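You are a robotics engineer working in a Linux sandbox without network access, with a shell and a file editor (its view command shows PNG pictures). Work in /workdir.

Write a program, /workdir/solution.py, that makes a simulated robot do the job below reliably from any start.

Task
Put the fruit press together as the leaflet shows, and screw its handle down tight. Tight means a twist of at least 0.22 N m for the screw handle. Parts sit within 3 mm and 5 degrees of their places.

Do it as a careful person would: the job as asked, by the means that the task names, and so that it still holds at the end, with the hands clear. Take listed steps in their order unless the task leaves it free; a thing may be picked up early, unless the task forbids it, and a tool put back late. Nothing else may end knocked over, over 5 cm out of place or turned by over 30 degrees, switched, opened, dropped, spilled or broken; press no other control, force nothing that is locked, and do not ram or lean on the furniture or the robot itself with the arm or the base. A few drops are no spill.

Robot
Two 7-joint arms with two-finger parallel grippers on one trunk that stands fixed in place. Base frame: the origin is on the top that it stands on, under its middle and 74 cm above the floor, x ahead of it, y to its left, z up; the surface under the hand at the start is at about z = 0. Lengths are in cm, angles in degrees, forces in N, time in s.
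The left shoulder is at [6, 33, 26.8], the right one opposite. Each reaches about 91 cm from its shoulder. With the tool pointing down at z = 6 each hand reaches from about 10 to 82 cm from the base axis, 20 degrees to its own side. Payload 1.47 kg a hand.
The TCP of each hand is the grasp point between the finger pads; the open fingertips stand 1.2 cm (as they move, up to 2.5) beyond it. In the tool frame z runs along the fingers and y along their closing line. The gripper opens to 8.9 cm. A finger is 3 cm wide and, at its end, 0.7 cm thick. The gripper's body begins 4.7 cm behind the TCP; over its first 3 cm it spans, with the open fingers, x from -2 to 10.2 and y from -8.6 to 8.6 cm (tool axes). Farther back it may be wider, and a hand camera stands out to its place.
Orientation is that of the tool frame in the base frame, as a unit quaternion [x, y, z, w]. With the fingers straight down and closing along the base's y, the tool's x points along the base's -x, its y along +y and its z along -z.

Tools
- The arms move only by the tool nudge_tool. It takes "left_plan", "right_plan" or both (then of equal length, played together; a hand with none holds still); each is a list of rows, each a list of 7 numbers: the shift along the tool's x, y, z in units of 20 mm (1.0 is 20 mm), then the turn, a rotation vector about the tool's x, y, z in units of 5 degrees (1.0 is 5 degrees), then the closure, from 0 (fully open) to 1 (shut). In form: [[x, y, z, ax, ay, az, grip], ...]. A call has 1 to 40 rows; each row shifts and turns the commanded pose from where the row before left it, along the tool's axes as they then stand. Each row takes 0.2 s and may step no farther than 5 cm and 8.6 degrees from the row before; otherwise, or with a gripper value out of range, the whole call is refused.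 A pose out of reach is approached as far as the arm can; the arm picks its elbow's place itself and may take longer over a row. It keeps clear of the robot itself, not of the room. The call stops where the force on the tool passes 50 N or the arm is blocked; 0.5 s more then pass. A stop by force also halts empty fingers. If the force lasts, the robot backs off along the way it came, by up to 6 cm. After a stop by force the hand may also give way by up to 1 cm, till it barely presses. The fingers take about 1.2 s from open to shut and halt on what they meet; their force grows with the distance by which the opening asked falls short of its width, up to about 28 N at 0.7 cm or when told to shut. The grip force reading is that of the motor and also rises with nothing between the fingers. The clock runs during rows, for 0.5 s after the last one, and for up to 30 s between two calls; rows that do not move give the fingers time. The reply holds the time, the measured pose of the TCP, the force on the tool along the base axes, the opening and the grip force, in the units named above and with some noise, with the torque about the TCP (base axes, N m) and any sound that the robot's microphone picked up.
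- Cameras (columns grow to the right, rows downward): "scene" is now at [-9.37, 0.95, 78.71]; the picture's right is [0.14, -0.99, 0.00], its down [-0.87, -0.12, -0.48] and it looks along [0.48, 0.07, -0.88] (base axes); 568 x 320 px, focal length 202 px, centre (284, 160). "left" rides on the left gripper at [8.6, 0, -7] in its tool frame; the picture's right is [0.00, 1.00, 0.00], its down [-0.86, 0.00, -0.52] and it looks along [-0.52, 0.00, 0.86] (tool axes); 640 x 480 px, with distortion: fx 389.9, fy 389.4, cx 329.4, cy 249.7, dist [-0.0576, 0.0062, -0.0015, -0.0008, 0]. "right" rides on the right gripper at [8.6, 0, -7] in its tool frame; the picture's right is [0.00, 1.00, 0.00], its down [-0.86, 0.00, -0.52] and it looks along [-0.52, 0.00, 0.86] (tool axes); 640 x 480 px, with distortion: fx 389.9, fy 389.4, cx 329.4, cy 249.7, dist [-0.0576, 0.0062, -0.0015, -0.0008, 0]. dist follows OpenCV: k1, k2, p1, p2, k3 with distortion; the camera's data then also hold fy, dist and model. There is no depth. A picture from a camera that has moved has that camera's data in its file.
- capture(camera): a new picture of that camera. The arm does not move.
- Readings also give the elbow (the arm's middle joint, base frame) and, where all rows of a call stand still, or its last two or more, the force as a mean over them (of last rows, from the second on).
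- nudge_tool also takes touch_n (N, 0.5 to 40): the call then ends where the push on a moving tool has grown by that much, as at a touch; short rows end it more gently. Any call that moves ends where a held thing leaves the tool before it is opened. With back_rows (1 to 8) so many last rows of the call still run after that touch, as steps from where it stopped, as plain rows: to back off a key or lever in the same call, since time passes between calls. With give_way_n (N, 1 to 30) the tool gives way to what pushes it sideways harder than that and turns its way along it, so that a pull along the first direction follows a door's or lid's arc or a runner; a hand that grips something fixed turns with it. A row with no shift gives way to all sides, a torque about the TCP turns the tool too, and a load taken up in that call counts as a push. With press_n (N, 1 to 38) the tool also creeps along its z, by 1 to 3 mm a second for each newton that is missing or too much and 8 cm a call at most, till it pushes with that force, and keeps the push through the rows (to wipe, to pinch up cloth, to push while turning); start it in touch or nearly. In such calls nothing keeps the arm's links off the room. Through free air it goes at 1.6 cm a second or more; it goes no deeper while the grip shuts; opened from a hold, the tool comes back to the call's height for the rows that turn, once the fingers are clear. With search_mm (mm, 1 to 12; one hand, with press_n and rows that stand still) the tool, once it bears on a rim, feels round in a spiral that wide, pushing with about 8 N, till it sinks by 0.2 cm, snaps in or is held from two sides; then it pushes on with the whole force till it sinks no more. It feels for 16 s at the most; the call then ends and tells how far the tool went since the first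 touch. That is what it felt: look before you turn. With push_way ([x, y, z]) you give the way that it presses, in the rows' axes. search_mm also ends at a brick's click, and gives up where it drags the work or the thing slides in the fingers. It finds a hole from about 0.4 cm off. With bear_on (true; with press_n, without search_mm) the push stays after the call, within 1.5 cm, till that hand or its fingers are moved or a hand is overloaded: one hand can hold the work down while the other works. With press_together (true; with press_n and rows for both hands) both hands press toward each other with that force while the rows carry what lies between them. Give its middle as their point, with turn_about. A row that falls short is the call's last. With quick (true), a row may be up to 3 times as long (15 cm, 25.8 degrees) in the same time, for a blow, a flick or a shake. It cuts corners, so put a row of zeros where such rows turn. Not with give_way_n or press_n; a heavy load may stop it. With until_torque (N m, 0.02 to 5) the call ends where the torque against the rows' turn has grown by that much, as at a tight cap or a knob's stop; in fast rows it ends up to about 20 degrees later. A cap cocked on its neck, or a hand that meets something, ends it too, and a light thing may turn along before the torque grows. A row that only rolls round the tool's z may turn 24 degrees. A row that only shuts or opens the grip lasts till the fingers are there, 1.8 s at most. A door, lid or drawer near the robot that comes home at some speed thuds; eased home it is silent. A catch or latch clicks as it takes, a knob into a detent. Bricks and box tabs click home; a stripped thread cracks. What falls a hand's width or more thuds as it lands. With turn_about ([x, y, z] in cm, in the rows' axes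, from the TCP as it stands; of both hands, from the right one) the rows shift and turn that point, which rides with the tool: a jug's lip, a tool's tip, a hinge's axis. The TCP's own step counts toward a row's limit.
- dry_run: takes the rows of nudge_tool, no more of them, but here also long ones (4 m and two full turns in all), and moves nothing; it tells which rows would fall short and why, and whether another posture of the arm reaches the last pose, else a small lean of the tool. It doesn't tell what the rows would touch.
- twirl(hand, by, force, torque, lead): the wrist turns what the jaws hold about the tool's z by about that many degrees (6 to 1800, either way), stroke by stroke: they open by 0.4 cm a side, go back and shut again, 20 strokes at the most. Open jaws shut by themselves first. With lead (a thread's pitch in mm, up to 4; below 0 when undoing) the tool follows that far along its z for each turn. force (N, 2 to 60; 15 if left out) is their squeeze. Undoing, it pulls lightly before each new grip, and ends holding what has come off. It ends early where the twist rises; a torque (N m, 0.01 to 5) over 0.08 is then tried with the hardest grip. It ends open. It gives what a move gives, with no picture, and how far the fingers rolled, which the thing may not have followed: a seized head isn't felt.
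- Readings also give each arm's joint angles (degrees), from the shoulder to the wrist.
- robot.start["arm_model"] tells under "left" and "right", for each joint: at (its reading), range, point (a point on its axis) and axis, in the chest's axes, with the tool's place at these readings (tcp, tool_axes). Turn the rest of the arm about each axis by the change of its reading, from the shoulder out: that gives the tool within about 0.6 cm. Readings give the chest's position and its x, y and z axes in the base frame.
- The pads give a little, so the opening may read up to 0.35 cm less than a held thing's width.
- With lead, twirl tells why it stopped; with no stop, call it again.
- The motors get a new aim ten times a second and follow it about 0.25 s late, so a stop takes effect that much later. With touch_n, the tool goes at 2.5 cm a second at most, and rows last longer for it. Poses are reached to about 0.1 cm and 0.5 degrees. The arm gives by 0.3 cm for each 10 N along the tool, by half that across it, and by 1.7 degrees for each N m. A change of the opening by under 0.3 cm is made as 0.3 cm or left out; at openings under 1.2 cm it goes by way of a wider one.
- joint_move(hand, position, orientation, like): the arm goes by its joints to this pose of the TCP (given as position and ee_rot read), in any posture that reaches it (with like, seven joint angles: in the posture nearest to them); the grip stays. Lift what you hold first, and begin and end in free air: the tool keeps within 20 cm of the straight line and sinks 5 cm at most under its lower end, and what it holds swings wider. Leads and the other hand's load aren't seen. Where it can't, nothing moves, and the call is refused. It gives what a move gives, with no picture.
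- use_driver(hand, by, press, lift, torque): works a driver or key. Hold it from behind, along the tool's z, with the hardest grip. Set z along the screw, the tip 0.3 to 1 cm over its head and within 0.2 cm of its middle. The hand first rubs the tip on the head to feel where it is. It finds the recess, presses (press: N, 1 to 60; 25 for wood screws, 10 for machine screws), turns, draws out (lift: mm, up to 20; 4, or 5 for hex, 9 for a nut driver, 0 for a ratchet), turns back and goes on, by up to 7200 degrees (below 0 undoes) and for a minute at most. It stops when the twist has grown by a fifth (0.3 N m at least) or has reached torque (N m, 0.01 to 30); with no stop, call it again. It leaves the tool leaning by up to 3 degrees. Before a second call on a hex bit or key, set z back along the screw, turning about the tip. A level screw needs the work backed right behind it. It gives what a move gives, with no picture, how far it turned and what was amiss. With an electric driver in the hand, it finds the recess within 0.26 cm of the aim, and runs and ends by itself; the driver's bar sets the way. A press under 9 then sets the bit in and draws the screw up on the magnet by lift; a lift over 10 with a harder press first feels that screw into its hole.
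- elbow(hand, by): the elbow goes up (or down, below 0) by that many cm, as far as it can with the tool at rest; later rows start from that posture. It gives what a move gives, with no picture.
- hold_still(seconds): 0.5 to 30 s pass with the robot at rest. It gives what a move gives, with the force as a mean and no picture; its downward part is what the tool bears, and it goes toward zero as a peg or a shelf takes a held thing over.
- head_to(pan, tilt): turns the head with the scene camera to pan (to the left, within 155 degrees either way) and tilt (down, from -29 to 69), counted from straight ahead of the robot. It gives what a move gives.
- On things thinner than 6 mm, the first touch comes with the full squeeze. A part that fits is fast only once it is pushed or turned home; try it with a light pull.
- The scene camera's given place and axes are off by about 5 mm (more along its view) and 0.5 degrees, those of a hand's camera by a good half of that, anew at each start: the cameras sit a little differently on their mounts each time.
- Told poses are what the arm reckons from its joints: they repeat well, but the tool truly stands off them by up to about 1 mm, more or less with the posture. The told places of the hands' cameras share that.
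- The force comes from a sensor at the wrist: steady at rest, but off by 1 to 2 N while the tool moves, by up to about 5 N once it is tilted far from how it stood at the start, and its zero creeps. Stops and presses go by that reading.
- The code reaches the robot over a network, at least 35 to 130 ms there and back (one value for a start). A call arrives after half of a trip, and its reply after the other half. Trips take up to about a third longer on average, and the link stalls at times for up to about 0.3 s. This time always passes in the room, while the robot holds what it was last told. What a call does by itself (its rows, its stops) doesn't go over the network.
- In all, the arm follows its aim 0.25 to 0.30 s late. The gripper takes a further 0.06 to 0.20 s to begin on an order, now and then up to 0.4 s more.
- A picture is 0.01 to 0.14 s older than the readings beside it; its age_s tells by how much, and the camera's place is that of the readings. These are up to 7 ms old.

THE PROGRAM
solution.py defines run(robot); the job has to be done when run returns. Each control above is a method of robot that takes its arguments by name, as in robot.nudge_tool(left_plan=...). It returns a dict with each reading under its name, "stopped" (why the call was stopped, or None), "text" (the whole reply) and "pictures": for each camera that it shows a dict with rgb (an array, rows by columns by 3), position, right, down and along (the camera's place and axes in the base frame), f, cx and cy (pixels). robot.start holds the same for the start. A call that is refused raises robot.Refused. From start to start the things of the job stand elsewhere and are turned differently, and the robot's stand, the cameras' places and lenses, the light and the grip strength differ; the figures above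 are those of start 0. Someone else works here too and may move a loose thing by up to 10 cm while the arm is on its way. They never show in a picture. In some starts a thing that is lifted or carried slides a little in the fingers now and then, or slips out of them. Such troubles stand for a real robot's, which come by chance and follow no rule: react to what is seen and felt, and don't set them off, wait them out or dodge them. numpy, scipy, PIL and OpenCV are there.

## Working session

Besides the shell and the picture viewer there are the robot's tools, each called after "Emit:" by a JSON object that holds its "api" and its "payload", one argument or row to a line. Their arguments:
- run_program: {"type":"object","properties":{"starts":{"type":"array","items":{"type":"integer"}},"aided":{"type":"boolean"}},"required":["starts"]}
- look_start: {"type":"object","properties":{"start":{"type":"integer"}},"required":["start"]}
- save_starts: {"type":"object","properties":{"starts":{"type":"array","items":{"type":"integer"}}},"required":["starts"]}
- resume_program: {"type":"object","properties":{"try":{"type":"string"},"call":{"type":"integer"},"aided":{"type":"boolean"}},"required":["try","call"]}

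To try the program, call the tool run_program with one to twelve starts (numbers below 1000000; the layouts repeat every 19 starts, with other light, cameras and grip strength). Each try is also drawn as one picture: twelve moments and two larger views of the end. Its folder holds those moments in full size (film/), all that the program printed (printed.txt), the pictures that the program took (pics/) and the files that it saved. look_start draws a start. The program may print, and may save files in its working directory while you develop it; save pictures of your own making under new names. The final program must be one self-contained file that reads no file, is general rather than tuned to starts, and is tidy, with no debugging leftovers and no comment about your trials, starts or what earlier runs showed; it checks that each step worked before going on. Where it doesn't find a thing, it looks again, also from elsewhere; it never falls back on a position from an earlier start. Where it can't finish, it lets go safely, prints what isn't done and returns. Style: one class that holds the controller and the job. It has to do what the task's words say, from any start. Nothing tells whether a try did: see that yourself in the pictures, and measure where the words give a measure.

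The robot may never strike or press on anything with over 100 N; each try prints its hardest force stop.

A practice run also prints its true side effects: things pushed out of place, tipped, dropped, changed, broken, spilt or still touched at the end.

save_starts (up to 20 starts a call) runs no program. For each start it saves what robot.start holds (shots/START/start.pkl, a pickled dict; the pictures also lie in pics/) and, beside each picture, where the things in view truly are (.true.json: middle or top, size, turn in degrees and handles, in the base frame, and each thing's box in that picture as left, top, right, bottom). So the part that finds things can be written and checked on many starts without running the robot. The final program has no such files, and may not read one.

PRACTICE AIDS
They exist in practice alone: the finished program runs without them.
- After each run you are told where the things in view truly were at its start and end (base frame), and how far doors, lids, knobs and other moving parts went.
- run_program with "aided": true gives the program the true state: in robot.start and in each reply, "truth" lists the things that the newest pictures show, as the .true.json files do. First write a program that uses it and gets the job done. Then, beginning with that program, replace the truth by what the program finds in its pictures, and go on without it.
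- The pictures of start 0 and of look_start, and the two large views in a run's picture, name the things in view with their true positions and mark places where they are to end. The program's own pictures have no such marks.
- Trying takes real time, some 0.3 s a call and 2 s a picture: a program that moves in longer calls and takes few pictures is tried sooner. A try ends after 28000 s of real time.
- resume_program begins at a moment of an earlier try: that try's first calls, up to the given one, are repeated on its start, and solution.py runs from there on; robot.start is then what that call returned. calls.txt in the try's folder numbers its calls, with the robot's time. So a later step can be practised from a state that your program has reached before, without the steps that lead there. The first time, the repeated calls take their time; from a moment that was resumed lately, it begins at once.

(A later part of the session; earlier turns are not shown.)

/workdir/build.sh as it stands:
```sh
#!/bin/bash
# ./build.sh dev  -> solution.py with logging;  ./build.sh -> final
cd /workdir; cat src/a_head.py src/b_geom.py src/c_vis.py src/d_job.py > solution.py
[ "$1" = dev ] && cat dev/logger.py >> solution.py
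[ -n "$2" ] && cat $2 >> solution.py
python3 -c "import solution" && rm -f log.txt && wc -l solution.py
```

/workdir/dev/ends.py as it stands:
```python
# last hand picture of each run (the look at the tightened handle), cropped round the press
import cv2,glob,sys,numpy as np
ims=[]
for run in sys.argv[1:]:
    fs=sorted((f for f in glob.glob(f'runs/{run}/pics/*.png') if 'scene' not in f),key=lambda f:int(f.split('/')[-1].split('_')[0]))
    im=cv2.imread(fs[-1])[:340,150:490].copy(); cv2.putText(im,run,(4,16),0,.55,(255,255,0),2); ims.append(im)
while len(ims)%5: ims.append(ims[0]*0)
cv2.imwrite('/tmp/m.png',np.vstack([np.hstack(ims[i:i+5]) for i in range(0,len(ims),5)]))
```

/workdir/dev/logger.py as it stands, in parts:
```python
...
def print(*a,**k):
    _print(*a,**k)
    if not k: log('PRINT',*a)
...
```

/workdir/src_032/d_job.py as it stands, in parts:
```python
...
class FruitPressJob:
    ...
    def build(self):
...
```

Emit:
{"api": "run_program", "payload": {
  "starts": [306,307,310,311,312,313,314,315,316,317,318,319],
  "aided": false
}}

```text
start 306: the program ran to its end; ended at 921 s after 500 calls; force stops 0; side effects: none; picture: runs/032_start306/film.png
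truly, at the start (base frame, cm): fruit press base middle [31.4, 2.0, 8.2], turned -90.0 degrees; basket stave middle [41.2, 39.3, 5.8], turned -88.0 degrees; basket stave middle [41.5, 32.7, 5.8], turned -88.0 degrees; basket stave middle [41.8, 26.1, 5.8], turned -88.0 degrees; basket stave middle [42.0, 19.5, 5.8], turned -88.0 degrees; basket stave middle [46.2, 39.5, 5.8], turned -88.0 degrees; basket stave middle [46.5, 32.9, 5.8], turned -88.0 degrees; basket stave middle [46.8, 26.3, 5.8], turned -88.0 degrees; basket stave middle [47.0, 19.7, 5.8], turned -88.0 degrees; basket hoop middle [40.1, -18.3, 1.7], turned 169.0 degrees; sieve disc middle [28.2, 20.2, 2.0], turned -68.0 degrees; pressing plate middle [29.6, 38.1, 2.8], turned 83.0 degrees; spacer block middle [43.5, -30.8, 2.1], turned 2.0 degrees; spacer block middle [34.8, -33.0, 2.1], turned -90.0 degrees; thrust washer middle [26.1, -32.5, 1.9], turned -90.0 degrees; screw handle middle [26.1, -19.0, 2.0], turned -90.0 degrees
truly, at the end (base frame, cm): fruit press base middle [31.4, 2.0, 8.2], turned -90.0 degrees; basket stave middle [26.7, 2.0, 7.6], turned -90.0 degrees; basket stave middle [28.3, -2.0, 7.6], turned 135.0 degrees; basket stave middle [28.3, 5.9, 7.6], turned 45.0 degrees; basket stave middle [32.3, -3.6, 7.6], turned 180.0 degrees; basket stave middle [36.2, 5.9, 7.6], turned -45.0 degrees; basket stave middle [36.2, -2.0, 7.6], turned -135.0 degrees; basket stave middle [37.9, 2.0, 7.6], turned -90.0 degrees; basket stave middle [32.3, 7.6, 7.6], turned 180.0 degrees; basket hoop middle [32.3, 2.0, 12.1], turned 180.0 degrees; pressing plate middle [32.3, 2.0, 7.0], turned 54.0 degrees; spacer block middle [32.3, 2.0, 12.9], turned 32.0 degrees; spacer block middle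 [32.4, 2.0, 10.3], turned -45.0 degrees; thrust washer middle [32.3, 2.0, 14.5], turned -45.0 degrees; screw handle middle [32.3, 2.0, 16.0], turned -69.0 degrees; stave rack middle [36.6, 29.2, 1.3], turned -88.0 degrees
Trying again, since the stave slipped out of the fingers.
The press is put together and its handle is tight.

start 307: the program ran to its end; ended at 837 s after 458 calls; force stops 0; side effects: none; picture: runs/032_start307/film.png
truly, at the start (base frame, cm): fruit press base middle [32.4, -4.2, 8.2], turned -88.0 degrees; basket stave middle [41.4, 35.6, 5.8], turned -89.0 degrees; basket stave middle [41.6, 29.0, 5.8], turned -89.0 degrees; basket stave middle [41.7, 22.4, 5.8], turned -89.0 degrees; basket stave middle [41.8, 15.8, 5.8], turned -89.0 degrees; basket stave middle [46.4, 35.7, 5.8], turned -89.0 degrees; basket stave middle [46.5, 29.1, 5.8], turned -89.0 degrees; basket stave middle [46.7, 22.5, 5.8], turned -89.0 degrees; basket stave middle [46.8, 15.9, 5.8], turned -89.0 degrees; basket hoop middle [41.3, -27.3, 1.7], turned -87.0 degrees; sieve disc middle [30.8, 18.7, 2.0], turned -89.0 degrees; pressing plate middle [27.7, 37.3, 2.8], turned 145.0 degrees; spacer block middle [43.1, -38.0, 2.1], turned -90.0 degrees; spacer block middle [34.8, -38.0, 2.1], turned -90.0 degrees; thrust washer middle [26.1, -37.5, 1.9], turned -90.0 degrees; screw handle middle [26.1, -24.0, 2.0], turned -90.0 degrees
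truly, at the end (base frame, cm): fruit press base middle [32.4, -4.2, 8.2], turned -88.0 degrees; basket stave middle [33.2, 1.4, 7.6], turned -178.0 degrees; basket stave middle [37.1, -0.1, 7.6], turned 137.0 degrees; basket stave middle [29.3, -0.3, 7.6], turned -133.0 degrees; basket stave middle [33.5, -9.8, 7.6], turned -178.0 degrees; basket stave middle [38.9, -4.1, 7.6], turned -89.0 degrees; basket stave middle [27.8, -4.4, 7.6], turned -88.0 degrees; basket stave middle [37.4, -8.0, 7.6], turned -133.0 degrees; basket stave middle [29.5, -8.3, 7.6], turned 137.0 degrees; basket hoop middle [33.2, -4.3, 12.1], turned -88.0 degrees; pressing plate middle [33.4, -4.3, 7.0], turned 99.0 degrees; spacer block middle [33.3, -4.2, 10.3], turned -88.0 degrees; spacer block middle [33.3, -4.2, 12.9], turned -58.0 degrees; screw handle middle [33.3, -4.2, 16.0], turned -66.0 degrees; hoop board middle [34.6, -29.5, 0.8], turned -90.0 degrees
Trying again, since the stave slipped out of the fingers.
The press is put together and its handle is tight.

start 310: the program ran to its end; ended at 795 s after 440 calls; force stops 0; side effects: none; picture: runs/032_start310/film.png
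truly, at the start (base frame, cm): fruit press base middle [32.7, 7.4, 8.2], turned -92.0 degrees; basket stave middle [40.5, 43.2, 5.8], turned -91.0 degrees; basket stave middle [40.5, 36.6, 5.8], turned -91.0 degrees; basket stave middle [40.4, 30.0, 5.8], turned -91.0 degrees; basket stave middle [40.4, 23.4, 5.8], turned -91.0 degrees; basket stave middle [45.5, 43.1, 5.8], turned -91.0 degrees; basket stave middle [45.5, 36.5, 5.8], turned -91.0 degrees; basket stave middle [45.4, 29.9, 5.8], turned -91.0 degrees; basket stave middle [45.4, 23.3, 5.8], turned -91.0 degrees; basket hoop middle [39.4, -14.0, 1.7], turned -90.0 degrees; sieve disc middle [30.4, 33.8, 2.0], turned 92.0 degrees; pressing plate middle [28.6, 49.9, 2.5], turned 26.0 degrees; spacer block middle [43.1, -28.0, 2.1], turned -90.0 degrees; spacer block middle [32.7, -28.7, 2.1], turned 155.0 degrees; thrust washer middle [26.1, -27.5, 1.9], turned -90.0 degrees; screw handle middle [26.1, -14.0, 2.0], turned -90.0 degrees
truly, at the end (base frame, cm): fruit press base middle [32.7, 7.4, 8.2], turned -92.0 degrees; basket stave middle [28.1, 7.5, 7.6], turned -92.0 degrees; basket stave middle [37.7, 11.1, 7.6], turned -47.0 degrees; basket stave middle [37.4, 3.2, 7.6], turned -137.0 degrees; basket stave middle [33.4, 1.8, 7.6], turned 178.0 degrees; basket stave middle [33.9, 12.9, 7.6], turned 178.0 degrees; basket stave middle [29.8, 11.4, 7.6], turned -137.0 degrees; basket stave middle [29.5, 3.5, 7.6], turned 133.0 degrees; basket stave middle [39.2, 7.1, 7.6], turned -92.0 degrees; basket hoop middle [33.7, 7.3, 12.1], turned -92.0 degrees; pressing plate middle [33.6, 7.3, 7.0], turned -27.0 degrees; spacer block middle [33.6, 7.4, 12.9], turned -62.0 degrees; spacer block middle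 [33.7, 7.3, 10.3], turned 168.0 degrees; thrust washer middle [33.6, 7.3, 14.5], turned -62.0 degrees; screw handle middle [33.6, 7.3, 16.0], turned -70.0 degrees; stave rack middle [35.4, 33.3, 1.3], turned -91.0 degrees
The press is put together and its handle is tight.

start 311: the program ran to its end; ended at 789 s after 435 calls; force stops 0; side effects: none; picture: runs/032_start311/film.png
truly, at the start (base frame, cm): fruit press base middle [32.7, 10.1, 8.2], turned -91.0 degrees; basket stave middle [42.5, 51.4, 5.8], turned -94.0 degrees; basket stave middle [42.0, 44.8, 5.8], turned -94.0 degrees; basket stave middle [41.4, 38.2, 5.8], turned -94.0 degrees; basket stave middle [40.9, 31.7, 5.8], turned -94.0 degrees; basket stave middle [47.4, 51.0, 5.8], turned -94.0 degrees; basket stave middle [46.9, 44.4, 5.8], turned -94.0 degrees; basket stave middle [46.4, 37.9, 5.8], turned -94.0 degrees; basket stave middle [45.9, 31.3, 5.8], turned -94.0 degrees; basket hoop middle [39.4, -9.0, 1.7], turned -90.0 degrees; sieve disc middle [35.8, 45.1, 2.0], turned 175.0 degrees; pressing plate middle [23.8, 52.7, 2.7], turned -174.0 degrees; spacer block middle [41.8, -22.0, 2.1], turned 16.0 degrees; spacer block middle [34.8, -23.0, 2.1], turned -90.0 degrees; thrust washer middle [26.1, -22.5, 1.9], turned -90.0 degrees; screw handle middle [26.1, -9.0, 2.0], turned -90.0 degrees
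truly, at the end (base frame, cm): fruit press base middle [32.7, 10.1, 8.2], turned -91.0 degrees; basket stave middle [28.0, 10.2, 7.6], turned -91.0 degrees; basket stave middle [33.7, 15.6, 7.6], turned 179.0 degrees; basket stave middle [39.2, 10.0, 7.6], turned -91.0 degrees; basket stave middle [37.5, 6.0, 7.6], turned -136.0 degrees; basket stave middle [33.5, 4.5, 7.6], turned 179.0 degrees; basket stave middle [29.5, 6.2, 7.6], turned 134.0 degrees; basket stave middle [37.7, 13.9, 7.6], turned -47.0 degrees; basket stave middle [29.8, 14.1, 7.6], turned -136.0 degrees; basket hoop middle [33.7, 10.0, 12.1], turned -90.0 degrees; pressing plate middle [33.6, 10.1, 7.0], turned 112.0 degrees; spacer block middle [33.5, 10.0, 10.3], turned 15.0 degrees; spacer block middle [33.6, 10.0, 12.9], turned -76.0 degrees; thrust washer middle [33.5, 10.1, 14.5], turned -76.0 degrees; screw handle middle [33.6, 10.1, 16.0], turned -69.0 degrees; stave rack middle [36.7, 41.9, 1.3], turned -94.0 degrees
The press is put together and its handle is tight.

start 312: the program ran to its end; ended at 817 s after 520 calls; force stops 0; side effects: none; picture: runs/032_start312/film.png
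truly, at the start (base frame, cm): fruit press base middle [33.3, 6.7, 8.2], turned -90.0 degrees; basket stave middle [39.6, 43.4, 5.8], turned -90.0 degrees; basket stave middle [39.6, 36.8, 5.8], turned -90.0 degrees; basket stave middle [39.6, 30.2, 5.8], turned -90.0 degrees; basket stave middle [39.6, 23.6, 5.8], turned -90.0 degrees; basket stave middle [44.6, 43.4, 5.8], turned -90.0 degrees; basket stave middle [44.6, 36.8, 5.8], turned -90.0 degrees; basket stave middle [44.6, 30.2, 5.8], turned -90.0 degrees; basket stave middle [44.6, 23.6, 5.8], turned -90.0 degrees; basket hoop middle [37.7, -11.0, 1.7], turned 2.0 degrees; sieve disc middle [20.1, 23.1, 1.8], turned 35.0 degrees; pressing plate middle [26.1, 42.6, 2.8], turned 77.0 degrees; spacer block middle [44.3, -27.1, 2.1], turned -123.0 degrees; spacer block middle [32.2, -24.6, 2.1], turned 178.0 degrees; thrust washer middle [26.1, -27.5, 1.9], turned -90.0 degrees; screw handle middle [26.1, -14.0, 2.0], turned -90.0 degrees
truly, at the end (base frame, cm): fruit press base middle [33.3, 6.7, 8.2], turned -90.0 degrees; basket stave middle [39.8, 6.7, 7.6], turned -90.0 degrees; basket stave middle [34.2, 1.1, 7.6], turned 180.0 degrees; basket stave middle [38.2, 2.8, 7.6], turned -135.0 degrees; basket stave middle [34.2, 12.3, 7.6], turned 179.0 degrees; basket stave middle [38.2, 10.6, 7.6], turned -45.0 degrees; basket stave middle [30.2, 10.7, 7.6], turned -135.0 degrees; basket stave middle [30.3, 2.7, 7.6], turned 135.0 degrees; basket stave middle [28.6, 6.7, 7.6], turned -90.0 degrees; basket hoop middle [34.2, 6.8, 12.1], turned 0.0 degrees; pressing plate middle [34.2, 6.8, 7.0], turned 24.0 degrees; spacer block middle [34.2, 6.7, 12.9], turned -93.0 degrees; spacer block middle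 [34.2, 6.7, 10.3], turned 164.0 degrees; thrust washer middle [34.2, 6.8, 14.5], turned -60.0 degrees; screw handle middle [34.2, 6.7, 16.0], turned -67.0 degrees; stave rack middle [34.6, 33.5, 1.3], turned -90.0 degrees
The press is put together and its handle is tight.

start 313: the program ran to its end; ended at 790 s after 431 calls; force stops 0; side effects: none; picture: runs/032_start313/film.png
truly, at the start (base frame, cm): fruit press base middle [31.5, -4.7, 8.2], turned -91.0 degrees; basket stave middle [41.6, 33.7, 5.8], turned -91.0 degrees; basket stave middle [41.4, 27.1, 5.8], turned -91.0 degrees; basket stave middle [41.2, 20.5, 5.8], turned -91.0 degrees; basket stave middle [41.1, 13.9, 5.8], turned -91.0 degrees; basket stave middle [46.6, 33.6, 5.8], turned -91.0 degrees; basket stave middle [46.4, 27.0, 5.8], turned -91.0 degrees; basket stave middle [46.2, 20.4, 5.8], turned -91.0 degrees; basket stave middle [46.1, 13.8, 5.8], turned -91.0 degrees; basket hoop middle [41.5, -24.1, 1.7], turned 100.0 degrees; sieve disc middle [34.1, 12.7, 2.0], turned -179.0 degrees; pressing plate middle [25.0, 30.4, 2.8], turned -8.0 degrees; spacer block middle [43.1, -38.0, 2.1], turned -90.0 degrees; spacer block middle [34.8, -38.0, 2.1], turned -90.0 degrees; thrust washer middle [28.5, -39.4, 1.7], turned -73.0 degrees; screw handle middle [26.1, -24.0, 2.0], turned -90.0 degrees
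truly, at the end (base frame, cm): fruit press base middle [31.5, -4.7, 8.2], turned -91.0 degrees; basket stave middle [38.0, -4.8, 7.6], turned -91.0 degrees; basket stave middle [32.3, -10.3, 7.6], turned 179.0 degrees; basket stave middle [26.8, -4.7, 7.6], turned -91.0 degrees; basket stave middle [32.4, 0.9, 7.6], turned 179.0 degrees; basket stave middle [36.4, -0.8, 7.6], turned 134.0 degrees; basket stave middle [28.4, -0.7, 7.6], turned -136.0 degrees; basket stave middle [36.3, -8.7, 7.6], turned -136.0 degrees; basket stave middle [28.4, -8.6, 7.6], turned 134.0 degrees; basket hoop middle [32.3, -4.7, 12.1], turned 89.0 degrees; pressing plate middle [32.4, -4.8, 7.0], turned -38.0 degrees; spacer block middle [32.4, -4.6, 12.9], turned -61.0 degrees; spacer block middle [32.4, -4.6, 10.3], turned -91.0 degrees; screw handle middle [32.4, -4.7, 16.0], turned -83.0 degrees; hoop board middle [34.6, -29.5, 0.8], turned -90.0 degrees
The press is put together and its handle is tight.

start 314: the program ran to its end; ended at 947 s after 500 calls; force stops 0; side effects: none; picture: runs/032_start314/film.png
truly, at the start (base frame, cm): fruit press base middle [32.5, 7.3, 8.2], turned -91.0 degrees; basket stave middle [39.6, 43.4, 5.8], turned -90.0 degrees; basket stave middle [39.6, 36.8, 5.8], turned -90.0 degrees; basket stave middle [39.6, 30.2, 5.8], turned -90.0 degrees; basket stave middle [39.6, 23.6, 5.8], turned -90.0 degrees; basket stave middle [44.6, 43.4, 5.8], turned -90.0 degrees; basket stave middle [44.6, 36.8, 5.8], turned -90.0 degrees; basket stave middle [44.6, 30.2, 5.8], turned -90.0 degrees; basket stave middle [44.6, 23.6, 5.8], turned -90.0 degrees; basket hoop middle [38.6, -10.3, 1.7], turned -4.0 degrees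; sieve disc middle [24.0, 24.2, 2.0], turned 64.0 degrees; pressing plate middle [29.9, 46.8, 2.8], turned 70.0 degrees; spacer block middle [43.5, -29.3, 2.1], turned -54.0 degrees; spacer block middle [34.8, -28.0, 2.1], turned -90.0 degrees; thrust washer middle [26.1, -27.5, 1.9], turned -90.0 degrees; screw handle middle [26.1, -14.0, 2.0], turned -90.0 degrees
truly, at the end (base frame, cm): fruit press base middle [32.5, 7.3, 8.2], turned -91.0 degrees; basket stave middle [37.6, 11.1, 7.6], turned -46.0 degrees; basket stave middle [27.9, 7.4, 7.6], turned -91.0 degrees; basket stave middle [39.0, 7.1, 7.6], turned -91.0 degrees; basket stave middle [33.3, 1.7, 7.6], turned 179.0 degrees; basket stave middle [33.6, 12.9, 7.6], turned 179.0 degrees; basket stave middle [37.3, 3.3, 7.6], turned -136.0 degrees; basket stave middle [29.4, 3.4, 7.6], turned 134.0 degrees; basket stave middle [29.6, 11.4, 7.6], turned -137.0 degrees; basket hoop middle [33.4, 7.4, 12.1], turned -1.0 degrees; pressing plate middle [33.4, 7.3, 7.0], turned 13.0 degrees; spacer block middle [33.5, 7.4, 10.3], turned -12.0 degrees; spacer block middle [33.5, 7.4, 12.9], turned -63.0 degrees; thrust washer middle [33.4, 7.3, 14.5], turned -62.0 degrees; screw handle middle [33.5, 7.3, 16.0], turned -69.0 degrees; stave rack middle [34.6, 33.5, 1.3], turned -90.0 degrees
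Trying again, since the hoop slipped out of the fingers.
Trying again, since the spacer block slipped out of the fingers.
The press is put together and its handle is tight.

start 315: the program ran to its end; ended at 779 s after 425 calls; force stops 0; side effects: none; picture: runs/032_start315/film.png
truly, at the start (base frame, cm): fruit press base middle [32.7, -2.7, 8.2], turned -92.0 degrees; basket stave middle [40.3, 36.0, 5.8], turned -85.0 degrees; basket stave middle [40.8, 29.4, 5.8], turned -85.0 degrees; basket stave middle [41.4, 22.8, 5.8], turned -85.0 degrees; basket stave middle [41.9, 16.2, 5.8], turned -85.0 degrees; basket stave middle [45.3, 36.4, 5.8], turned -85.0 degrees; basket stave middle [45.8, 29.8, 5.8], turned -85.0 degrees; basket stave middle [46.3, 23.2, 5.8], turned -85.0 degrees; basket stave middle [46.9, 16.6, 5.8], turned -85.0 degrees; basket hoop middle [40.8, -21.5, 1.7], turned -80.0 degrees; sieve disc middle [26.6, 17.7, 2.0], turned 172.0 degrees; pressing plate middle [20.0, 32.6, 2.5], turned -43.0 degrees; spacer block middle [43.1, -38.0, 2.1], turned -90.0 degrees; spacer block middle [32.7, -33.4, 2.1], turned 71.0 degrees; thrust washer middle [26.1, -37.5, 1.9], turned -90.0 degrees; screw handle middle [26.1, -24.0, 2.0], turned -90.0 degrees
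truly, at the end (base frame, cm): fruit press base middle [32.7, -2.7, 8.2], turned -92.0 degrees; basket stave middle [33.8, 2.9, 7.6], turned 178.0 degrees; basket stave middle [37.7, 1.1, 7.6], turned -47.0 degrees; basket stave middle [33.4, -8.3, 7.6], turned 178.0 degrees; basket stave middle [39.2, -2.9, 7.6], turned -92.0 degrees; basket stave middle [28.0, -2.5, 7.6], turned -92.0 degrees; basket stave middle [29.8, 1.4, 7.6], turned -137.0 degrees; basket stave middle [37.4, -6.8, 7.6], turned -137.0 degrees; basket stave middle [29.5, -6.5, 7.6], turned 133.0 degrees; basket hoop middle [33.6, -2.7, 12.1], turned -92.0 degrees; pressing plate middle [33.6, -2.8, 7.0], turned -149.0 degrees; spacer block middle [33.7, -2.7, 12.9], turned -63.0 degrees; spacer block middle [33.6, -2.7, 10.3], turned 99.0 degrees; screw handle middle [33.6, -2.7, 16.0], turned -69.0 degrees; hoop board middle [34.6, -29.5, 0.8], turned -90.0 degrees
The press is put together and its handle is tight.

start 316: the program ran to its end; ended at 760 s after 452 calls; force stops 0; side effects: none; picture: runs/032_start316/film.png
truly, at the start (base frame, cm): fruit press base middle [31.4, 7.0, 8.2], turned -90.0 degrees; basket stave middle [39.6, 43.4, 5.8], turned -90.0 degrees; basket stave middle [39.6, 36.8, 5.8], turned -90.0 degrees; basket stave middle [39.6, 30.2, 5.8], turned -90.0 degrees; basket stave middle [39.6, 23.6, 5.8], turned -90.0 degrees; basket stave middle [44.6, 43.4, 5.8], turned -90.0 degrees; basket stave middle [44.6, 36.8, 5.8], turned -90.0 degrees; basket stave middle [44.6, 30.2, 5.8], turned -90.0 degrees; basket stave middle [44.6, 23.6, 5.8], turned -90.0 degrees; basket hoop middle [37.3, -11.4, 1.7], turned -176.0 degrees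; sieve disc middle [24.2, 21.7, 2.0], turned 180.0 degrees; pressing plate middle [20.0, 44.7, 2.6], turned -88.0 degrees; spacer block middle [44.1, -25.7, 2.1], turned 78.0 degrees; spacer block middle [35.3, -24.4, 2.1], turned 102.0 degrees; thrust washer middle [26.1, -27.5, 1.9], turned -90.0 degrees; screw handle middle [26.1, -14.0, 2.0], turned -90.0 degrees
truly, at the end (base frame, cm): fruit press base middle [31.4, 7.0, 8.2], turned -90.0 degrees; basket stave middle [32.3, 12.6, 7.6], turned -180.0 degrees; basket stave middle [36.3, 10.9, 7.6], turned -45.0 degrees; basket stave middle [36.3, 3.0, 7.6], turned -135.0 degrees; basket stave middle [37.9, 7.0, 7.6], turned -90.0 degrees; basket stave middle [26.7, 7.0, 7.6], turned -90.0 degrees; basket stave middle [28.4, 11.0, 7.6], turned -135.0 degrees; basket stave middle [28.3, 3.0, 7.6], turned 135.0 degrees; basket stave middle [32.3, 1.4, 7.6], turned 180.0 degrees; basket hoop middle [32.3, 7.0, 12.1], turned 180.0 degrees; pressing plate middle [32.3, 7.0, 7.0], turned -147.0 degrees; spacer block middle [32.4, 7.0, 12.9], turned 107.0 degrees; spacer block middle [32.2, 7.0, 10.3], turned 132.0 degrees; thrust washer middle [32.3, 7.1, 14.5], turned -60.0 degrees; screw handle middle [32.3, 7.0, 16.0], turned -66.0 degrees; stave rack middle [34.6, 33.5, 1.3], turned -90.0 degrees
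The press is put together and its handle is tight.

start 317: the program ran to its end; ended at 847 s after 473 calls; force stops 0; side effects: none; picture: runs/032_start317/film.png
truly, at the start (base frame, cm): fruit press base middle [33.5, 16.3, 8.2], turned -83.0 degrees; basket stave middle [39.6, 53.4, 5.8], turned -90.0 degrees; basket stave middle [39.6, 46.8, 5.8], turned -90.0 degrees; basket stave middle [39.6, 40.2, 5.8], turned -90.0 degrees; basket stave middle [39.6, 33.6, 5.8], turned -90.0 degrees; basket stave middle [44.6, 53.4, 5.8], turned -90.0 degrees; basket stave middle [44.6, 46.8, 5.8], turned -90.0 degrees; basket stave middle [44.6, 40.2, 5.8], turned -90.0 degrees; basket stave middle [44.6, 33.6, 5.8], turned -90.0 degrees; basket hoop middle [37.5, -4.4, 1.7], turned -175.0 degrees; sieve disc middle [28.3, 33.2, 2.0], turned 71.0 degrees; pressing plate middle [26.1, 56.9, 2.8], turned -155.0 degrees; spacer block middle [43.1, -18.0, 2.1], turned -90.0 degrees; spacer block middle [34.1, -16.2, 2.1], turned -146.0 degrees; thrust washer middle [26.1, -17.5, 1.9], turned -90.0 degrees; screw handle middle [26.1, -4.0, 2.0], turned -90.0 degrees
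truly, at the end (base frame, cm): fruit press base middle [33.5, 16.3, 8.2], turned -83.0 degrees; basket stave middle [37.9, 20.8, 7.6], turned -38.0 degrees; basket stave middle [33.8, 22.0, 7.6], turned -174.0 degrees; basket stave middle [40.0, 17.1, 7.6], turned -83.0 degrees; basket stave middle [28.9, 15.8, 7.6], turned -83.0 degrees; basket stave middle [30.9, 12.1, 7.6], turned 142.0 degrees; basket stave middle [35.1, 10.8, 7.6], turned -173.0 degrees; basket stave middle [38.8, 12.9, 7.6], turned -128.0 degrees; basket stave middle [30.0, 19.9, 7.6], turned -129.0 degrees; basket hoop middle [34.5, 16.4, 12.1], turned -174.0 degrees; pressing plate middle [34.4, 16.5, 7.0], turned 51.0 degrees; spacer block middle [34.4, 16.5, 12.9], turned -118.0 degrees; spacer block middle [34.4, 16.5, 10.3], turned -125.0 degrees; thrust washer middle [34.4, 16.4, 14.5], turned -84.0 degrees; screw handle middle [34.4, 16.4, 16.0], turned -59.0 degrees; stave rack middle [34.6, 43.5, 1.3], turned -90.0 degrees
Trying again, since the fingers missed the spacer block.
The press is put together and its handle is tight.

start 318: the program ran to its end; ended at 968 s after 521 calls; force stops 0; side effects: none; picture: runs/032_start318/film.png
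truly, at the start (base frame, cm): fruit press base middle [31.8, 6.0, 8.2], turned -90.0 degrees; basket stave middle [39.6, 43.4, 5.8], turned -90.0 degrees; basket stave middle [39.6, 36.8, 5.8], turned -90.0 degrees; basket stave middle [39.6, 30.2, 5.8], turned -90.0 degrees; basket stave middle [39.6, 23.6, 5.8], turned -90.0 degrees; basket stave middle [44.6, 43.4, 5.8], turned -90.0 degrees; basket stave middle [44.6, 36.8, 5.8], turned -90.0 degrees; basket stave middle [44.6, 30.2, 5.8], turned -90.0 degrees; basket stave middle [44.6, 23.6, 5.8], turned -90.0 degrees; basket hoop middle [42.2, -16.0, 1.7], turned 3.0 degrees; sieve disc middle [29.9, 24.3, 2.0], turned 76.0 degrees; pressing plate middle [29.7, 45.2, 2.8], turned 85.0 degrees; spacer block middle [44.7, -29.3, 2.1], turned 104.0 degrees; spacer block middle [34.8, -28.0, 2.1], turned -90.0 degrees; thrust washer middle [26.1, -27.5, 1.9], turned -90.0 degrees; screw handle middle [26.1, -14.0, 2.0], turned -90.0 degrees
truly, at the end (base frame, cm): fruit press base middle [31.8, 5.9, 8.2], turned -90.0 degrees; basket stave middle [27.1, 5.9, 7.6], turned -90.0 degrees; basket stave middle [28.7, 2.0, 7.6], turned 135.0 degrees; basket stave middle [36.6, 2.0, 7.6], turned -135.0 degrees; basket stave middle [32.7, 0.3, 7.6], turned -180.0 degrees; basket stave middle [32.7, 11.6, 7.6], turned -180.0 degrees; basket stave middle [28.7, 9.9, 7.6], turned -134.0 degrees; basket stave middle [36.6, 9.9, 7.6], turned -45.0 degrees; basket stave middle [38.3, 6.0, 7.6], turned -90.0 degrees; basket hoop middle [32.7, 6.0, 12.1], turned 0.0 degrees; pressing plate middle [32.7, 5.9, 7.0], turned 32.0 degrees; spacer block middle [32.6, 5.9, 10.3], turned 119.0 degrees; spacer block middle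 [32.7, 5.9, 12.9], turned -48.0 degrees; thrust washer middle [32.7, 5.9, 14.5], turned -60.0 degrees; screw handle middle [32.7, 6.0, 16.0], turned -66.0 degrees; stave rack middle [34.6, 33.5, 1.3], turned -90.0 degrees
Trying again, since the sieve disc slipped out of the fingers.
Trying again, since the pressing plate slipped out of the fingers.
The press is put together and its handle is tight.

start 319: the program ran to its end; ended at 787 s after 451 calls; force stops 0; side effects: none; picture: runs/032_start319/film.png
truly, at the start (base frame, cm): fruit press base middle [27.3, 11.3, 8.2], turned -83.0 degrees; basket stave middle [34.6, 48.4, 5.8], turned -90.0 degrees; basket stave middle [34.6, 41.8, 5.8], turned -90.0 degrees; basket stave middle [34.6, 35.2, 5.8], turned -90.0 degrees; basket stave middle [34.6, 28.6, 5.8], turned -90.0 degrees; basket stave middle [39.6, 48.4, 5.8], turned -90.0 degrees; basket stave middle [39.6, 41.8, 5.8], turned -90.0 degrees; basket stave middle [39.6, 35.2, 5.8], turned -90.0 degrees; basket stave middle [39.6, 28.6, 5.8], turned -90.0 degrees; basket hoop middle [33.8, -9.9, 1.7], turned 92.0 degrees; sieve disc middle [20.2, 33.7, 2.0], turned 14.0 degrees; pressing plate middle [22.0, 54.8, 2.5], turned -105.0 degrees; spacer block middle [38.5, -24.2, 2.1], turned 12.0 degrees; spacer block middle [27.6, -22.7, 2.1], turned -20.0 degrees; thrust washer middle [21.1, -22.5, 1.9], turned -90.0 degrees; screw handle middle [21.1, -9.0, 2.0], turned -90.0 degrees
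truly, at the end (base frame, cm): fruit press base middle [27.3, 11.3, 8.2], turned -83.0 degrees; basket stave middle [22.7, 10.7, 7.6], turned -83.0 degrees; basket stave middle [24.8, 7.0, 7.6], turned 142.0 degrees; basket stave middle [33.8, 12.1, 7.6], turned -83.0 degrees; basket stave middle [27.6, 17.0, 7.6], turned -173.0 degrees; basket stave middle [31.7, 15.8, 7.6], turned -38.0 degrees; basket stave middle [32.6, 8.0, 7.6], turned -128.0 degrees; basket stave middle [23.8, 14.9, 7.6], turned -128.0 degrees; basket hoop middle [28.2, 11.6, 12.1], turned 97.0 degrees; pressing plate middle [28.2, 11.4, 7.0], turned -169.0 degrees; spacer block middle [28.2, 11.5, 12.9], turned 50.0 degrees; spacer block middle [28.2, 11.5, 10.3], turned -11.0 degrees; thrust washer middle [28.2, 11.5, 14.5], turned -113.0 degrees; screw handle middle [28.3, 11.4, 16.0], turned -60.0 degrees; stave rack middle [29.6, 38.5, 1.3], turned -90.0 degrees
The press is put together and its handle is tight.
```

```bash
cd /workdir; tail -22 runs/032_start313/calls.txt | tr '\n' ';'; echo; tail -18 runs/032_start310/calls.txt | tr '\n' ';'; echo; python3 dev/ends.py $(for s in 310 311 312 313 314 315 316 317 318 319 306 307; do echo 032_start$s; done); python3 -c "
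import cv2; im=cv2.imread('/tmp/m.png'); cv2.imwrite('/tmp/m.png',cv2.resize(im,None,fx=.75,fy=.75,interpolation=cv2.INTER_AREA))"; cp solution.py /tmp/final_032.py; md5sum solution.py
```

```text
410 753.4 s nudge_tool;411 753.8 s capture;412 755.7 s nudge_tool;413 756.9 s nudge_tool;414 762.8 s nudge_tool;415 764.0 s nudge_tool;416 765.3 s nudge_tool;417 770.9 s nudge_tool;418 772.2 s nudge_tool;419 772.6 s capture;420 774.5 s nudge_tool;421 775.9 s nudge_tool;422 778.7 s nudge_tool;423 779.5 s nudge_tool;424 780.4 s nudge_tool;425 781.6 s nudge_tool;426 782.8 s nudge_tool;427 783.6 s nudge_tool;428 784.8 s nudge_tool;429 785.2 s capture;430 785.6 s dry_run;431 789.6 s nudge_tool;
423 771.6 s nudge_tool;424 772.5 s nudge_tool;425 773.3 s nudge_tool;426 774.2 s nudge_tool;427 775.0 s nudge_tool;428 775.9 s nudge_tool;429 776.7 s nudge_tool;430 777.6 s nudge_tool;431 778.4 s nudge_tool;432 779.2 s nudge_tool;433 780.1 s nudge_tool;434 781.1 s nudge_tool;435 782.4 s nudge_tool;436 788.0 s nudge_tool;437 789.3 s nudge_tool;438 789.6 s capture;439 790.0 s dry_run;440 795.3 s nudge_tool;
3849d8d2eb4ad9a7212609b14eb4d395  solution.py
```

View /tmp/m.png

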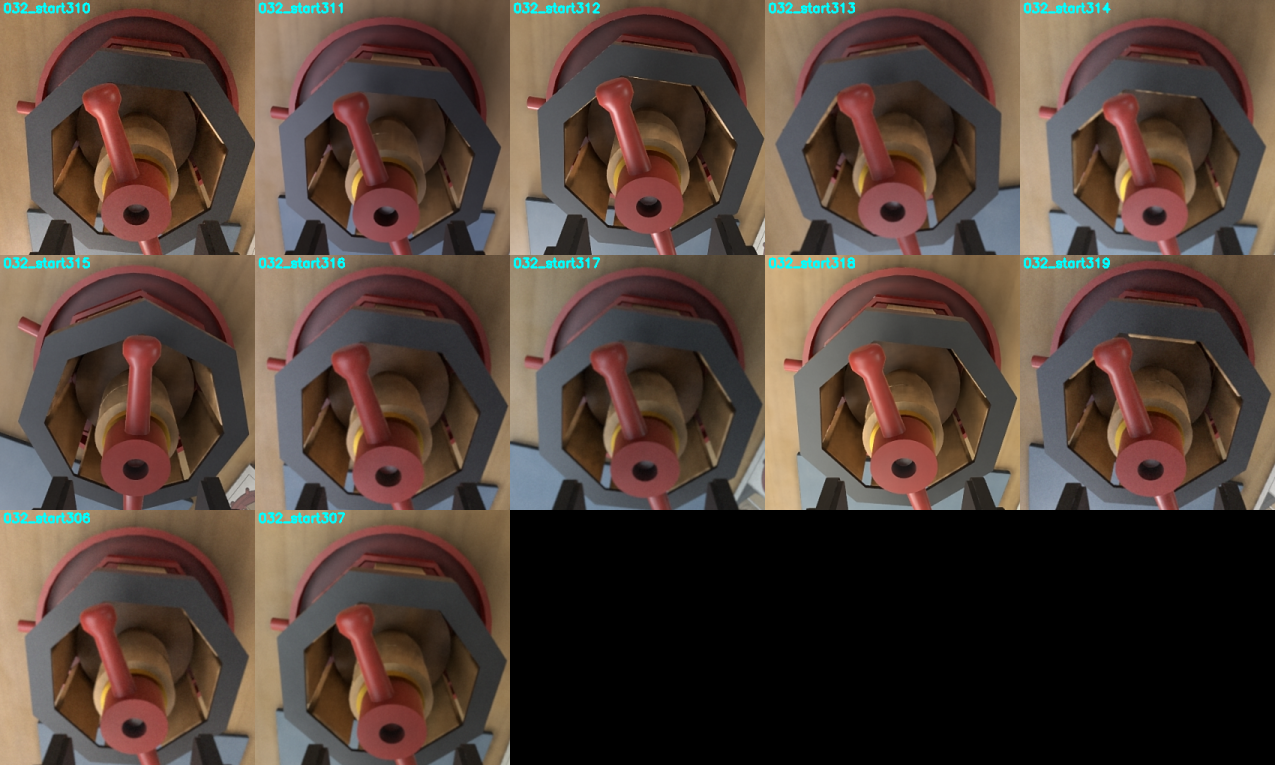

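```bash
cd /workdir; cat > solution.py <<'E'
def run(robot):
    s = robot.start
    print(s["text"][:700])
    r = robot.hold_still(seconds=1)
    print("held:", r["left_moment"], r["right_moment"], r["left_grip_width"], r["right_grip_width"])
E
```

```text
(no output)
```

Emit:
{"api": "resume_program", "payload": {
  "try": "032_start313",
  "call": 424
}}

```text
start 313: the program ran to its end; ended at 782 s after 1 calls; force stops 0; side effects: fp handle is still touched; picture: runs/033_start313/film.png
truly, at the start (base frame, cm): fruit press base middle [31.5, -4.7, 8.2], turned -91.0 degrees; basket stave middle [41.6, 33.7, 5.8], turned -91.0 degrees; basket stave middle [41.4, 27.1, 5.8], turned -91.0 degrees; basket stave middle [41.2, 20.5, 5.8], turned -91.0 degrees; basket stave middle [41.1, 13.9, 5.8], turned -91.0 degrees; basket stave middle [46.6, 33.6, 5.8], turned -91.0 degrees; basket stave middle [46.4, 27.0, 5.8], turned -91.0 degrees; basket stave middle [46.2, 20.4, 5.8], turned -91.0 degrees; basket stave middle [46.1, 13.8, 5.8], turned -91.0 degrees; basket hoop middle [41.5, -24.1, 1.7], turned 100.0 degrees; sieve disc middle [34.1, 12.7, 2.0], turned -179.0 degrees; pressing plate middle [25.0, 30.4, 2.8], turned -8.0 degrees; spacer block middle [43.1, -38.0, 2.1], turned -90.0 degrees; spacer block middle [34.8, -38.0, 2.1], turned -90.0 degrees; thrust washer middle [28.5, -39.4, 1.7], turned -73.0 degrees; screw handle middle [26.1, -24.0, 2.0], turned -90.0 degrees
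truly, at the end (base frame, cm): fruit press base middle [31.5, -4.7, 8.2], turned -91.0 degrees; basket stave middle [38.0, -4.8, 7.6], turned -91.0 degrees; basket stave middle [32.3, -10.3, 7.6], turned 179.0 degrees; basket stave middle [26.8, -4.7, 7.6], turned -91.0 degrees; basket stave middle [32.4, 0.9, 7.6], turned 179.0 degrees; basket stave middle [36.4, -0.8, 7.6], turned 134.0 degrees; basket stave middle [28.4, -0.7, 7.6], turned -136.0 degrees; basket stave middle [36.3, -8.7, 7.6], turned -136.0 degrees; basket stave middle [28.4, -8.6, 7.6], turned 134.0 degrees; basket hoop middle [32.3, -4.7, 12.1], turned 89.0 degrees; sieve disc middle [32.4, -4.7, 3.8], turned 169.0 degrees; pressing plate middle [32.4, -4.8, 7.0], turned -38.0 degrees; spacer block middle [32.4, -4.6, 12.9], turned -61.0 degrees; spacer block middle [32.4, -4.6, 10.3], turned -91.0 degrees; thrust washer middle [32.3, -4.6, 14.5], turned 61.0 degrees; screw handle middle [32.4, -4.7, 16.0], turned -83.0 degrees
time: 780.4
left_position: [30.0, 62.01, 30.05]
left_ee_rot: [0.821, -0.571, 0.001, 0.001]
left_ft_force: [0.2, -0.3, 0.0]
left_moment: [0.04, 0.04, 0.01]
left_grip_width: 4.28
left_grip_force: 0.1
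left_joint angles: [31.9, -50.7, -56.2, 121.6, -39.9, 92.0, -82.9]
left_elbow: [-9.4, 47.71, 47.6]
right_position: [32.33, -4.69, 17.83]
right_ee_rot: [0.758, 0.653, -0.001, 0.0]
right_ft_force: [0.4, -0.9, 0.7]
right_moment: [0.13, 0.04, 0.41]
right_grip_width: 3.28
right_grip_force: 24.1
right_joint angles: [40.7, -12.4, 6.2, 138.6, 1.5, 53.8, -35.6]
right_elbow: [4.69, -33.31, 56.5]
right joints allow a turn about the tool's z of: [250.0, -140.0]
chest position: [-0.01, 0.01, 26.82]
chest axes:
held: [0.04, 0.01, 0.02] [0.0, -0.1, 0.2] 4.28 3.28
```

```bash
cd /workdir; cp /tmp/final_032.py solution.py; md5sum solution.py; cmp solution.py runs/032_start313/solution.py && echo restored
```

```text
3849d8d2eb4ad9a7212609b14eb4d395  solution.py
restored
```

```bash
cd /workdir; cat > solution.py <<'E'
import numpy as np
def run(robot):
    s = robot.start
    h = "right" if s["right_grip_force"] > s["left_grip_force"] else "left"
    def show(tag, r):
        t = robot.capture(camera=h).get("truth") or []
        q = r[h + "_ee_rot"]
        print(tag, "Mz", r[h + "_moment"][2], "tool", round(float(np.degrees(2 * np.arctan2(q[1], q[0]))), 1),
              [{k: v for k, v in x.items() if "turn" in k or "tw" in k} for x in t if "handle" in x["name"] or "base" in x["name"]],
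              *[l for l in r["text"].split("\n") if "sound" in l or "crack" in l])
    show("start", s)
    print([x for x in robot.capture(camera=h)["truth"] if "handle" in x["name"]])
    for _ in range(3):
        show("hold", robot.hold_still(seconds=1))
    for i in range(8):
        show("roll", robot.nudge_tool(**{h + "_plan": [[0, 0, 0, 0, 0, 0.4, 1]]}))
        show("  hold", robot.hold_still(seconds=1.5))
E
```

```text
(no output)
```

Emit:
{"api": "resume_program", "payload": {
  "try": "032_start313",
  "call": 424,
  "aided": true
}}

```text
start 313: the program ran to its end; ended at 811 s after 40 calls; force stops 0; side effects: fp handle is still touched; picture: runs/034_start313/film.png
truly, at the start (base frame, cm): fruit press base middle [31.5, -4.7, 8.2], turned -91.0 degrees; basket stave middle [41.6, 33.7, 5.8], turned -91.0 degrees; basket stave middle [41.4, 27.1, 5.8], turned -91.0 degrees; basket stave middle [41.2, 20.5, 5.8], turned -91.0 degrees; basket stave middle [41.1, 13.9, 5.8], turned -91.0 degrees; basket stave middle [46.6, 33.6, 5.8], turned -91.0 degrees; basket stave middle [46.4, 27.0, 5.8], turned -91.0 degrees; basket stave middle [46.2, 20.4, 5.8], turned -91.0 degrees; basket stave middle [46.1, 13.8, 5.8], turned -91.0 degrees; basket hoop middle [41.5, -24.1, 1.7], turned 100.0 degrees; sieve disc middle [34.1, 12.7, 2.0], turned -179.0 degrees; pressing plate middle [25.0, 30.4, 2.8], turned -8.0 degrees; spacer block middle [43.1, -38.0, 2.1], turned -90.0 degrees; spacer block middle [34.8, -38.0, 2.1], turned -90.0 degrees; thrust washer middle [28.5, -39.4, 1.7], turned -73.0 degrees; screw handle middle [26.1, -24.0, 2.0], turned -90.0 degrees
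truly, at the end (base frame, cm): fruit press base middle [31.5, -4.7, 8.2], turned -91.0 degrees; basket stave middle [38.0, -4.8, 7.6], turned -91.0 degrees; basket stave middle [32.3, -10.3, 7.6], turned 179.0 degrees; basket stave middle [26.8, -4.7, 7.6], turned -91.0 degrees; basket stave middle [32.4, 0.9, 7.6], turned 179.0 degrees; basket stave middle [36.4, -0.8, 7.6], turned 134.0 degrees; basket stave middle [28.4, -0.7, 7.6], turned -136.0 degrees; basket stave middle [36.3, -8.7, 7.6], turned -136.0 degrees; basket stave middle [28.4, -8.6, 7.6], turned 134.0 degrees; basket hoop middle [32.3, -4.7, 12.1], turned 89.0 degrees; pressing plate middle [32.4, -4.8, 7.0], turned -38.0 degrees; spacer block middle [32.4, -4.6, 12.9], turned -61.0 degrees; spacer block middle [32.4, -4.6, 10.3], turned -91.0 degrees; thrust washer middle [32.3, -4.6, 14.5], turned 60.0 degrees; screw handle middle [32.4, -4.7, 16.0], turned -85.0 degrees; hoop board middle [34.6, -29.5, 0.8], turned -90.0 degrees
start Mz 0.41 tool 81.5 [{}, {}]
[{'name': 'screw handle', 'centre': [32.4, -4.7, 16.0], 'size': [12.0, 3.4, 2.4], 'yaw': -83.0, 'tilt': 0, 'foot_top_z': [14.8, 17.2]}]
hold Mz 0.17 tool 81.2 [{}, {}]
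hold Mz 0.35 tool 81.2 [{}, {}]
hold Mz 0.06 tool 81.1 [{}, {}]
roll Mz 0.45 tool 79.4 [{}, {}]
  hold Mz 0.36 tool 79.1 [{}, {}]
roll Mz 0.41 tool 77.4 [{}, {}]
  hold Mz 0.31 tool 77.2 [{}, {}]
roll Mz 0.37 tool 75.2 [{}, {}]
  hold Mz 0.07 tool 74.9 [{}, {}]
roll Mz 0.33 tool 73.5 [{}, {}]
  hold Mz 0.06 tool 73.2 [{}, {}]
roll Mz 0.33 tool 71.3 [{}, {}]
  hold Mz 0.02 tool 71.0 [{}, {}]
roll Mz 0.3 tool 69.5 [{}, {}]
  hold Mz 0.05 tool 69.1 [{}, {}]
roll Mz 0.25 tool 67.0 [{}, {}]
  hold Mz 0.21 tool 66.8 [{}, {}]
roll Mz 0.22 tool 65.1 [{}, {}]
  hold Mz 0.13 tool 64.8 [{}, {}]
```

```bash
cd /workdir; cp solution.py dev/probe_twist.py; cp /tmp/final_032.py solution.py; md5sum solution.py
```

```text
3849d8d2eb4ad9a7212609b14eb4d395  solution.py
```

```bash
cd /workdir; cat > dev/probe_twist.py <<'E'
import numpy as np
def run(robot):
    s = robot.start
    h = "right" if s["right_grip_force"] > s["left_grip_force"] else "left"
    def show(tag, r):
        ms = [robot.hold_still(seconds=0.5)[h + "_moment"][2] for _ in range(3)]
        t = robot.capture(camera=h).get("truth") or []
        q = r[h + "_ee_rot"]
        print(tag, "Mz", r[h + "_moment"][2], ms, "tool", round(float(np.degrees(2 * np.arctan2(q[1], q[0]))), 1),
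              [x["yaw"] for x in t if "handle" in x["name"] or "base" in x["name"]], "w", r[h + "_grip_width"],
              *[l for l in r["text"].split("\n") if "sound" in l or "crack" in l])
    show("start", s)
    for i in range(7):
        show("roll", robot.nudge_tool(**{h + "_plan": [[0, 0, 0, 0, 0, 0.4, 1]]}))
E
cp dev/probe_twist.py solution.py; tail -32 runs/032_start310/calls.txt | head -16 | tr '\n' ';'
```

```text
409 742.5 s nudge_tool;410 743.5 s nudge_tool;411 743.9 s capture;412 745.8 s nudge_tool;413 747.2 s nudge_tool;414 753.1 s nudge_tool;415 754.8 s nudge_tool;416 756.0 s nudge_tool;417 761.6 s nudge_tool;418 762.9 s nudge_tool;419 763.2 s capture;420 765.2 s nudge_tool;421 766.6 s nudge_tool;422 770.8 s nudge_tool;423 771.6 s nudge_tool;424 772.5 s nudge_tool;
```

Emit:
{"api": "resume_program", "payload": {
  "try": "032_start310",
  "call": 433,
  "aided": true
}}

```text
start 310: the program ran to its end; ended at 814 s after 39 calls; force stops 0; side effects: fp handle is still touched; picture: runs/035_start310/film.png
truly, at the start (base frame, cm): fruit press base middle [32.7, 7.4, 8.2], turned -92.0 degrees; basket stave middle [40.5, 43.2, 5.8], turned -91.0 degrees; basket stave middle [40.5, 36.6, 5.8], turned -91.0 degrees; basket stave middle [40.4, 30.0, 5.8], turned -91.0 degrees; basket stave middle [40.4, 23.4, 5.8], turned -91.0 degrees; basket stave middle [45.5, 43.1, 5.8], turned -91.0 degrees; basket stave middle [45.5, 36.5, 5.8], turned -91.0 degrees; basket stave middle [45.4, 29.9, 5.8], turned -91.0 degrees; basket stave middle [45.4, 23.3, 5.8], turned -91.0 degrees; basket hoop middle [39.4, -14.0, 1.7], turned -90.0 degrees; sieve disc middle [30.4, 33.8, 2.0], turned 92.0 degrees; pressing plate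 middle [28.6, 49.9, 2.5], turned 26.0 degrees; spacer block middle [43.1, -28.0, 2.1], turned -90.0 degrees; spacer block middle [32.7, -28.7, 2.1], turned 155.0 degrees; thrust washer middle [26.1, -27.5, 1.9], turned -90.0 degrees; screw handle middle [26.1, -14.0, 2.0], turned -90.0 degrees
truly, at the end (base frame, cm): fruit press base middle [32.7, 7.4, 8.2], turned -92.0 degrees; basket stave middle [28.1, 7.5, 7.6], turned -92.0 degrees; basket stave middle [37.7, 11.1, 7.6], turned -47.0 degrees; basket stave middle [37.4, 3.2, 7.6], turned -137.0 degrees; basket stave middle [33.4, 1.8, 7.6], turned 178.0 degrees; basket stave middle [29.8, 11.4, 7.6], turned -137.0 degrees; basket stave middle [29.5, 3.5, 7.6], turned 133.0 degrees; basket stave middle [39.2, 7.1, 7.6], turned -92.0 degrees; basket hoop middle [33.7, 7.3, 12.1], turned -92.0 degrees; pressing plate middle [33.6, 7.3, 7.0], turned -27.0 degrees; spacer block middle [33.6, 7.4, 12.9], turned -63.0 degrees; spacer block middle [33.7, 7.3, 10.3], turned 168.0 degrees; thrust washer middle [33.6, 7.3, 14.5], turned -63.0 degrees; screw handle middle [33.6, 7.3, 16.0], turned -74.0 degrees; stave rack middle [35.4, 33.3, 1.3], turned -91.0 degrees; hoop board middle [34.6, -19.5, 0.8], turned -90.0 degrees
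start Mz 0.38 [0.31, 0.23, 0.24] tool -85.2 [-92.0, -70.0] w 3.26
roll Mz 0.43 [0.38, 0.28, 0.25] tool -87.2 [-92.0, -72.0] w 3.26
roll Mz 0.48 [0.41, 0.3, 0.34] tool -89.0 [-92.0, -73.0] w 3.26
roll Mz 0.51 [0.4, 0.34, 0.3] tool 268.9 [-92.0, -74.0] w 3.33
roll Mz 0.49 [0.43, 0.32, 0.31] tool 266.8 [-92.0, -74.0] w 3.33
roll Mz 0.43 [0.39, 0.33, 0.33] tool 264.6 [-92.0, -74.0] w 3.37
roll Mz 0.34 [0.33, 0.29, 0.26] tool 262.7 [-92.0, -74.0] w 3.37
roll Mz 0.35 [0.35, 0.27, 0.22] tool 260.6 [-92.0, -74.0] w 3.37
```

```bash
cd /workdir; cp /tmp/final_032.py solution.py; md5sum solution.py
```

```text
3849d8d2eb4ad9a7212609b14eb4d395  solution.py
```

```bash
cd /workdir; for r in 031_start302 029_start242; do tail -20 runs/$r/calls.txt | awk '{printf "%s %s %.1f; ",$1,substr($4,1,3),$2-p; p=$2}'; echo; done
```

```text
429 cap 753.4; 430 nud 1.8; 431 nud 1.2; 432 nud 4.0; 433 nud 0.8; 434 nud 0.8; 435 nud 0.7; 436 nud 0.8; 437 nud 0.8; 438 nud 0.8; 439 nud 0.8; 440 nud 0.8; 441 nud 0.8; 442 nud 1.1; 443 nud 1.2; 444 nud 5.6; 445 nud 1.0; 446 cap 0.3; 447 dry 0.4; 448 nud 5.4; 
443 cap 812.9; 444 nud 1.9; 445 nud 1.4; 446 nud 3.9; 447 nud 0.9; 448 nud 0.8; 449 nud 0.8; 450 nud 0.8; 451 nud 0.8; 452 nud 0.9; 453 nud 0.8; 454 nud 0.8; 455 nud 0.8; 456 nud 1.0; 457 nud 1.3; 458 nud 5.6; 459 nud 1.0; 460 cap 0.4; 461 dry 0.3; 462 nud 5.4; 
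```

```bash
cd /workdir; cp dev/probe_twist.py solution.py
```

```text
(no output)
```

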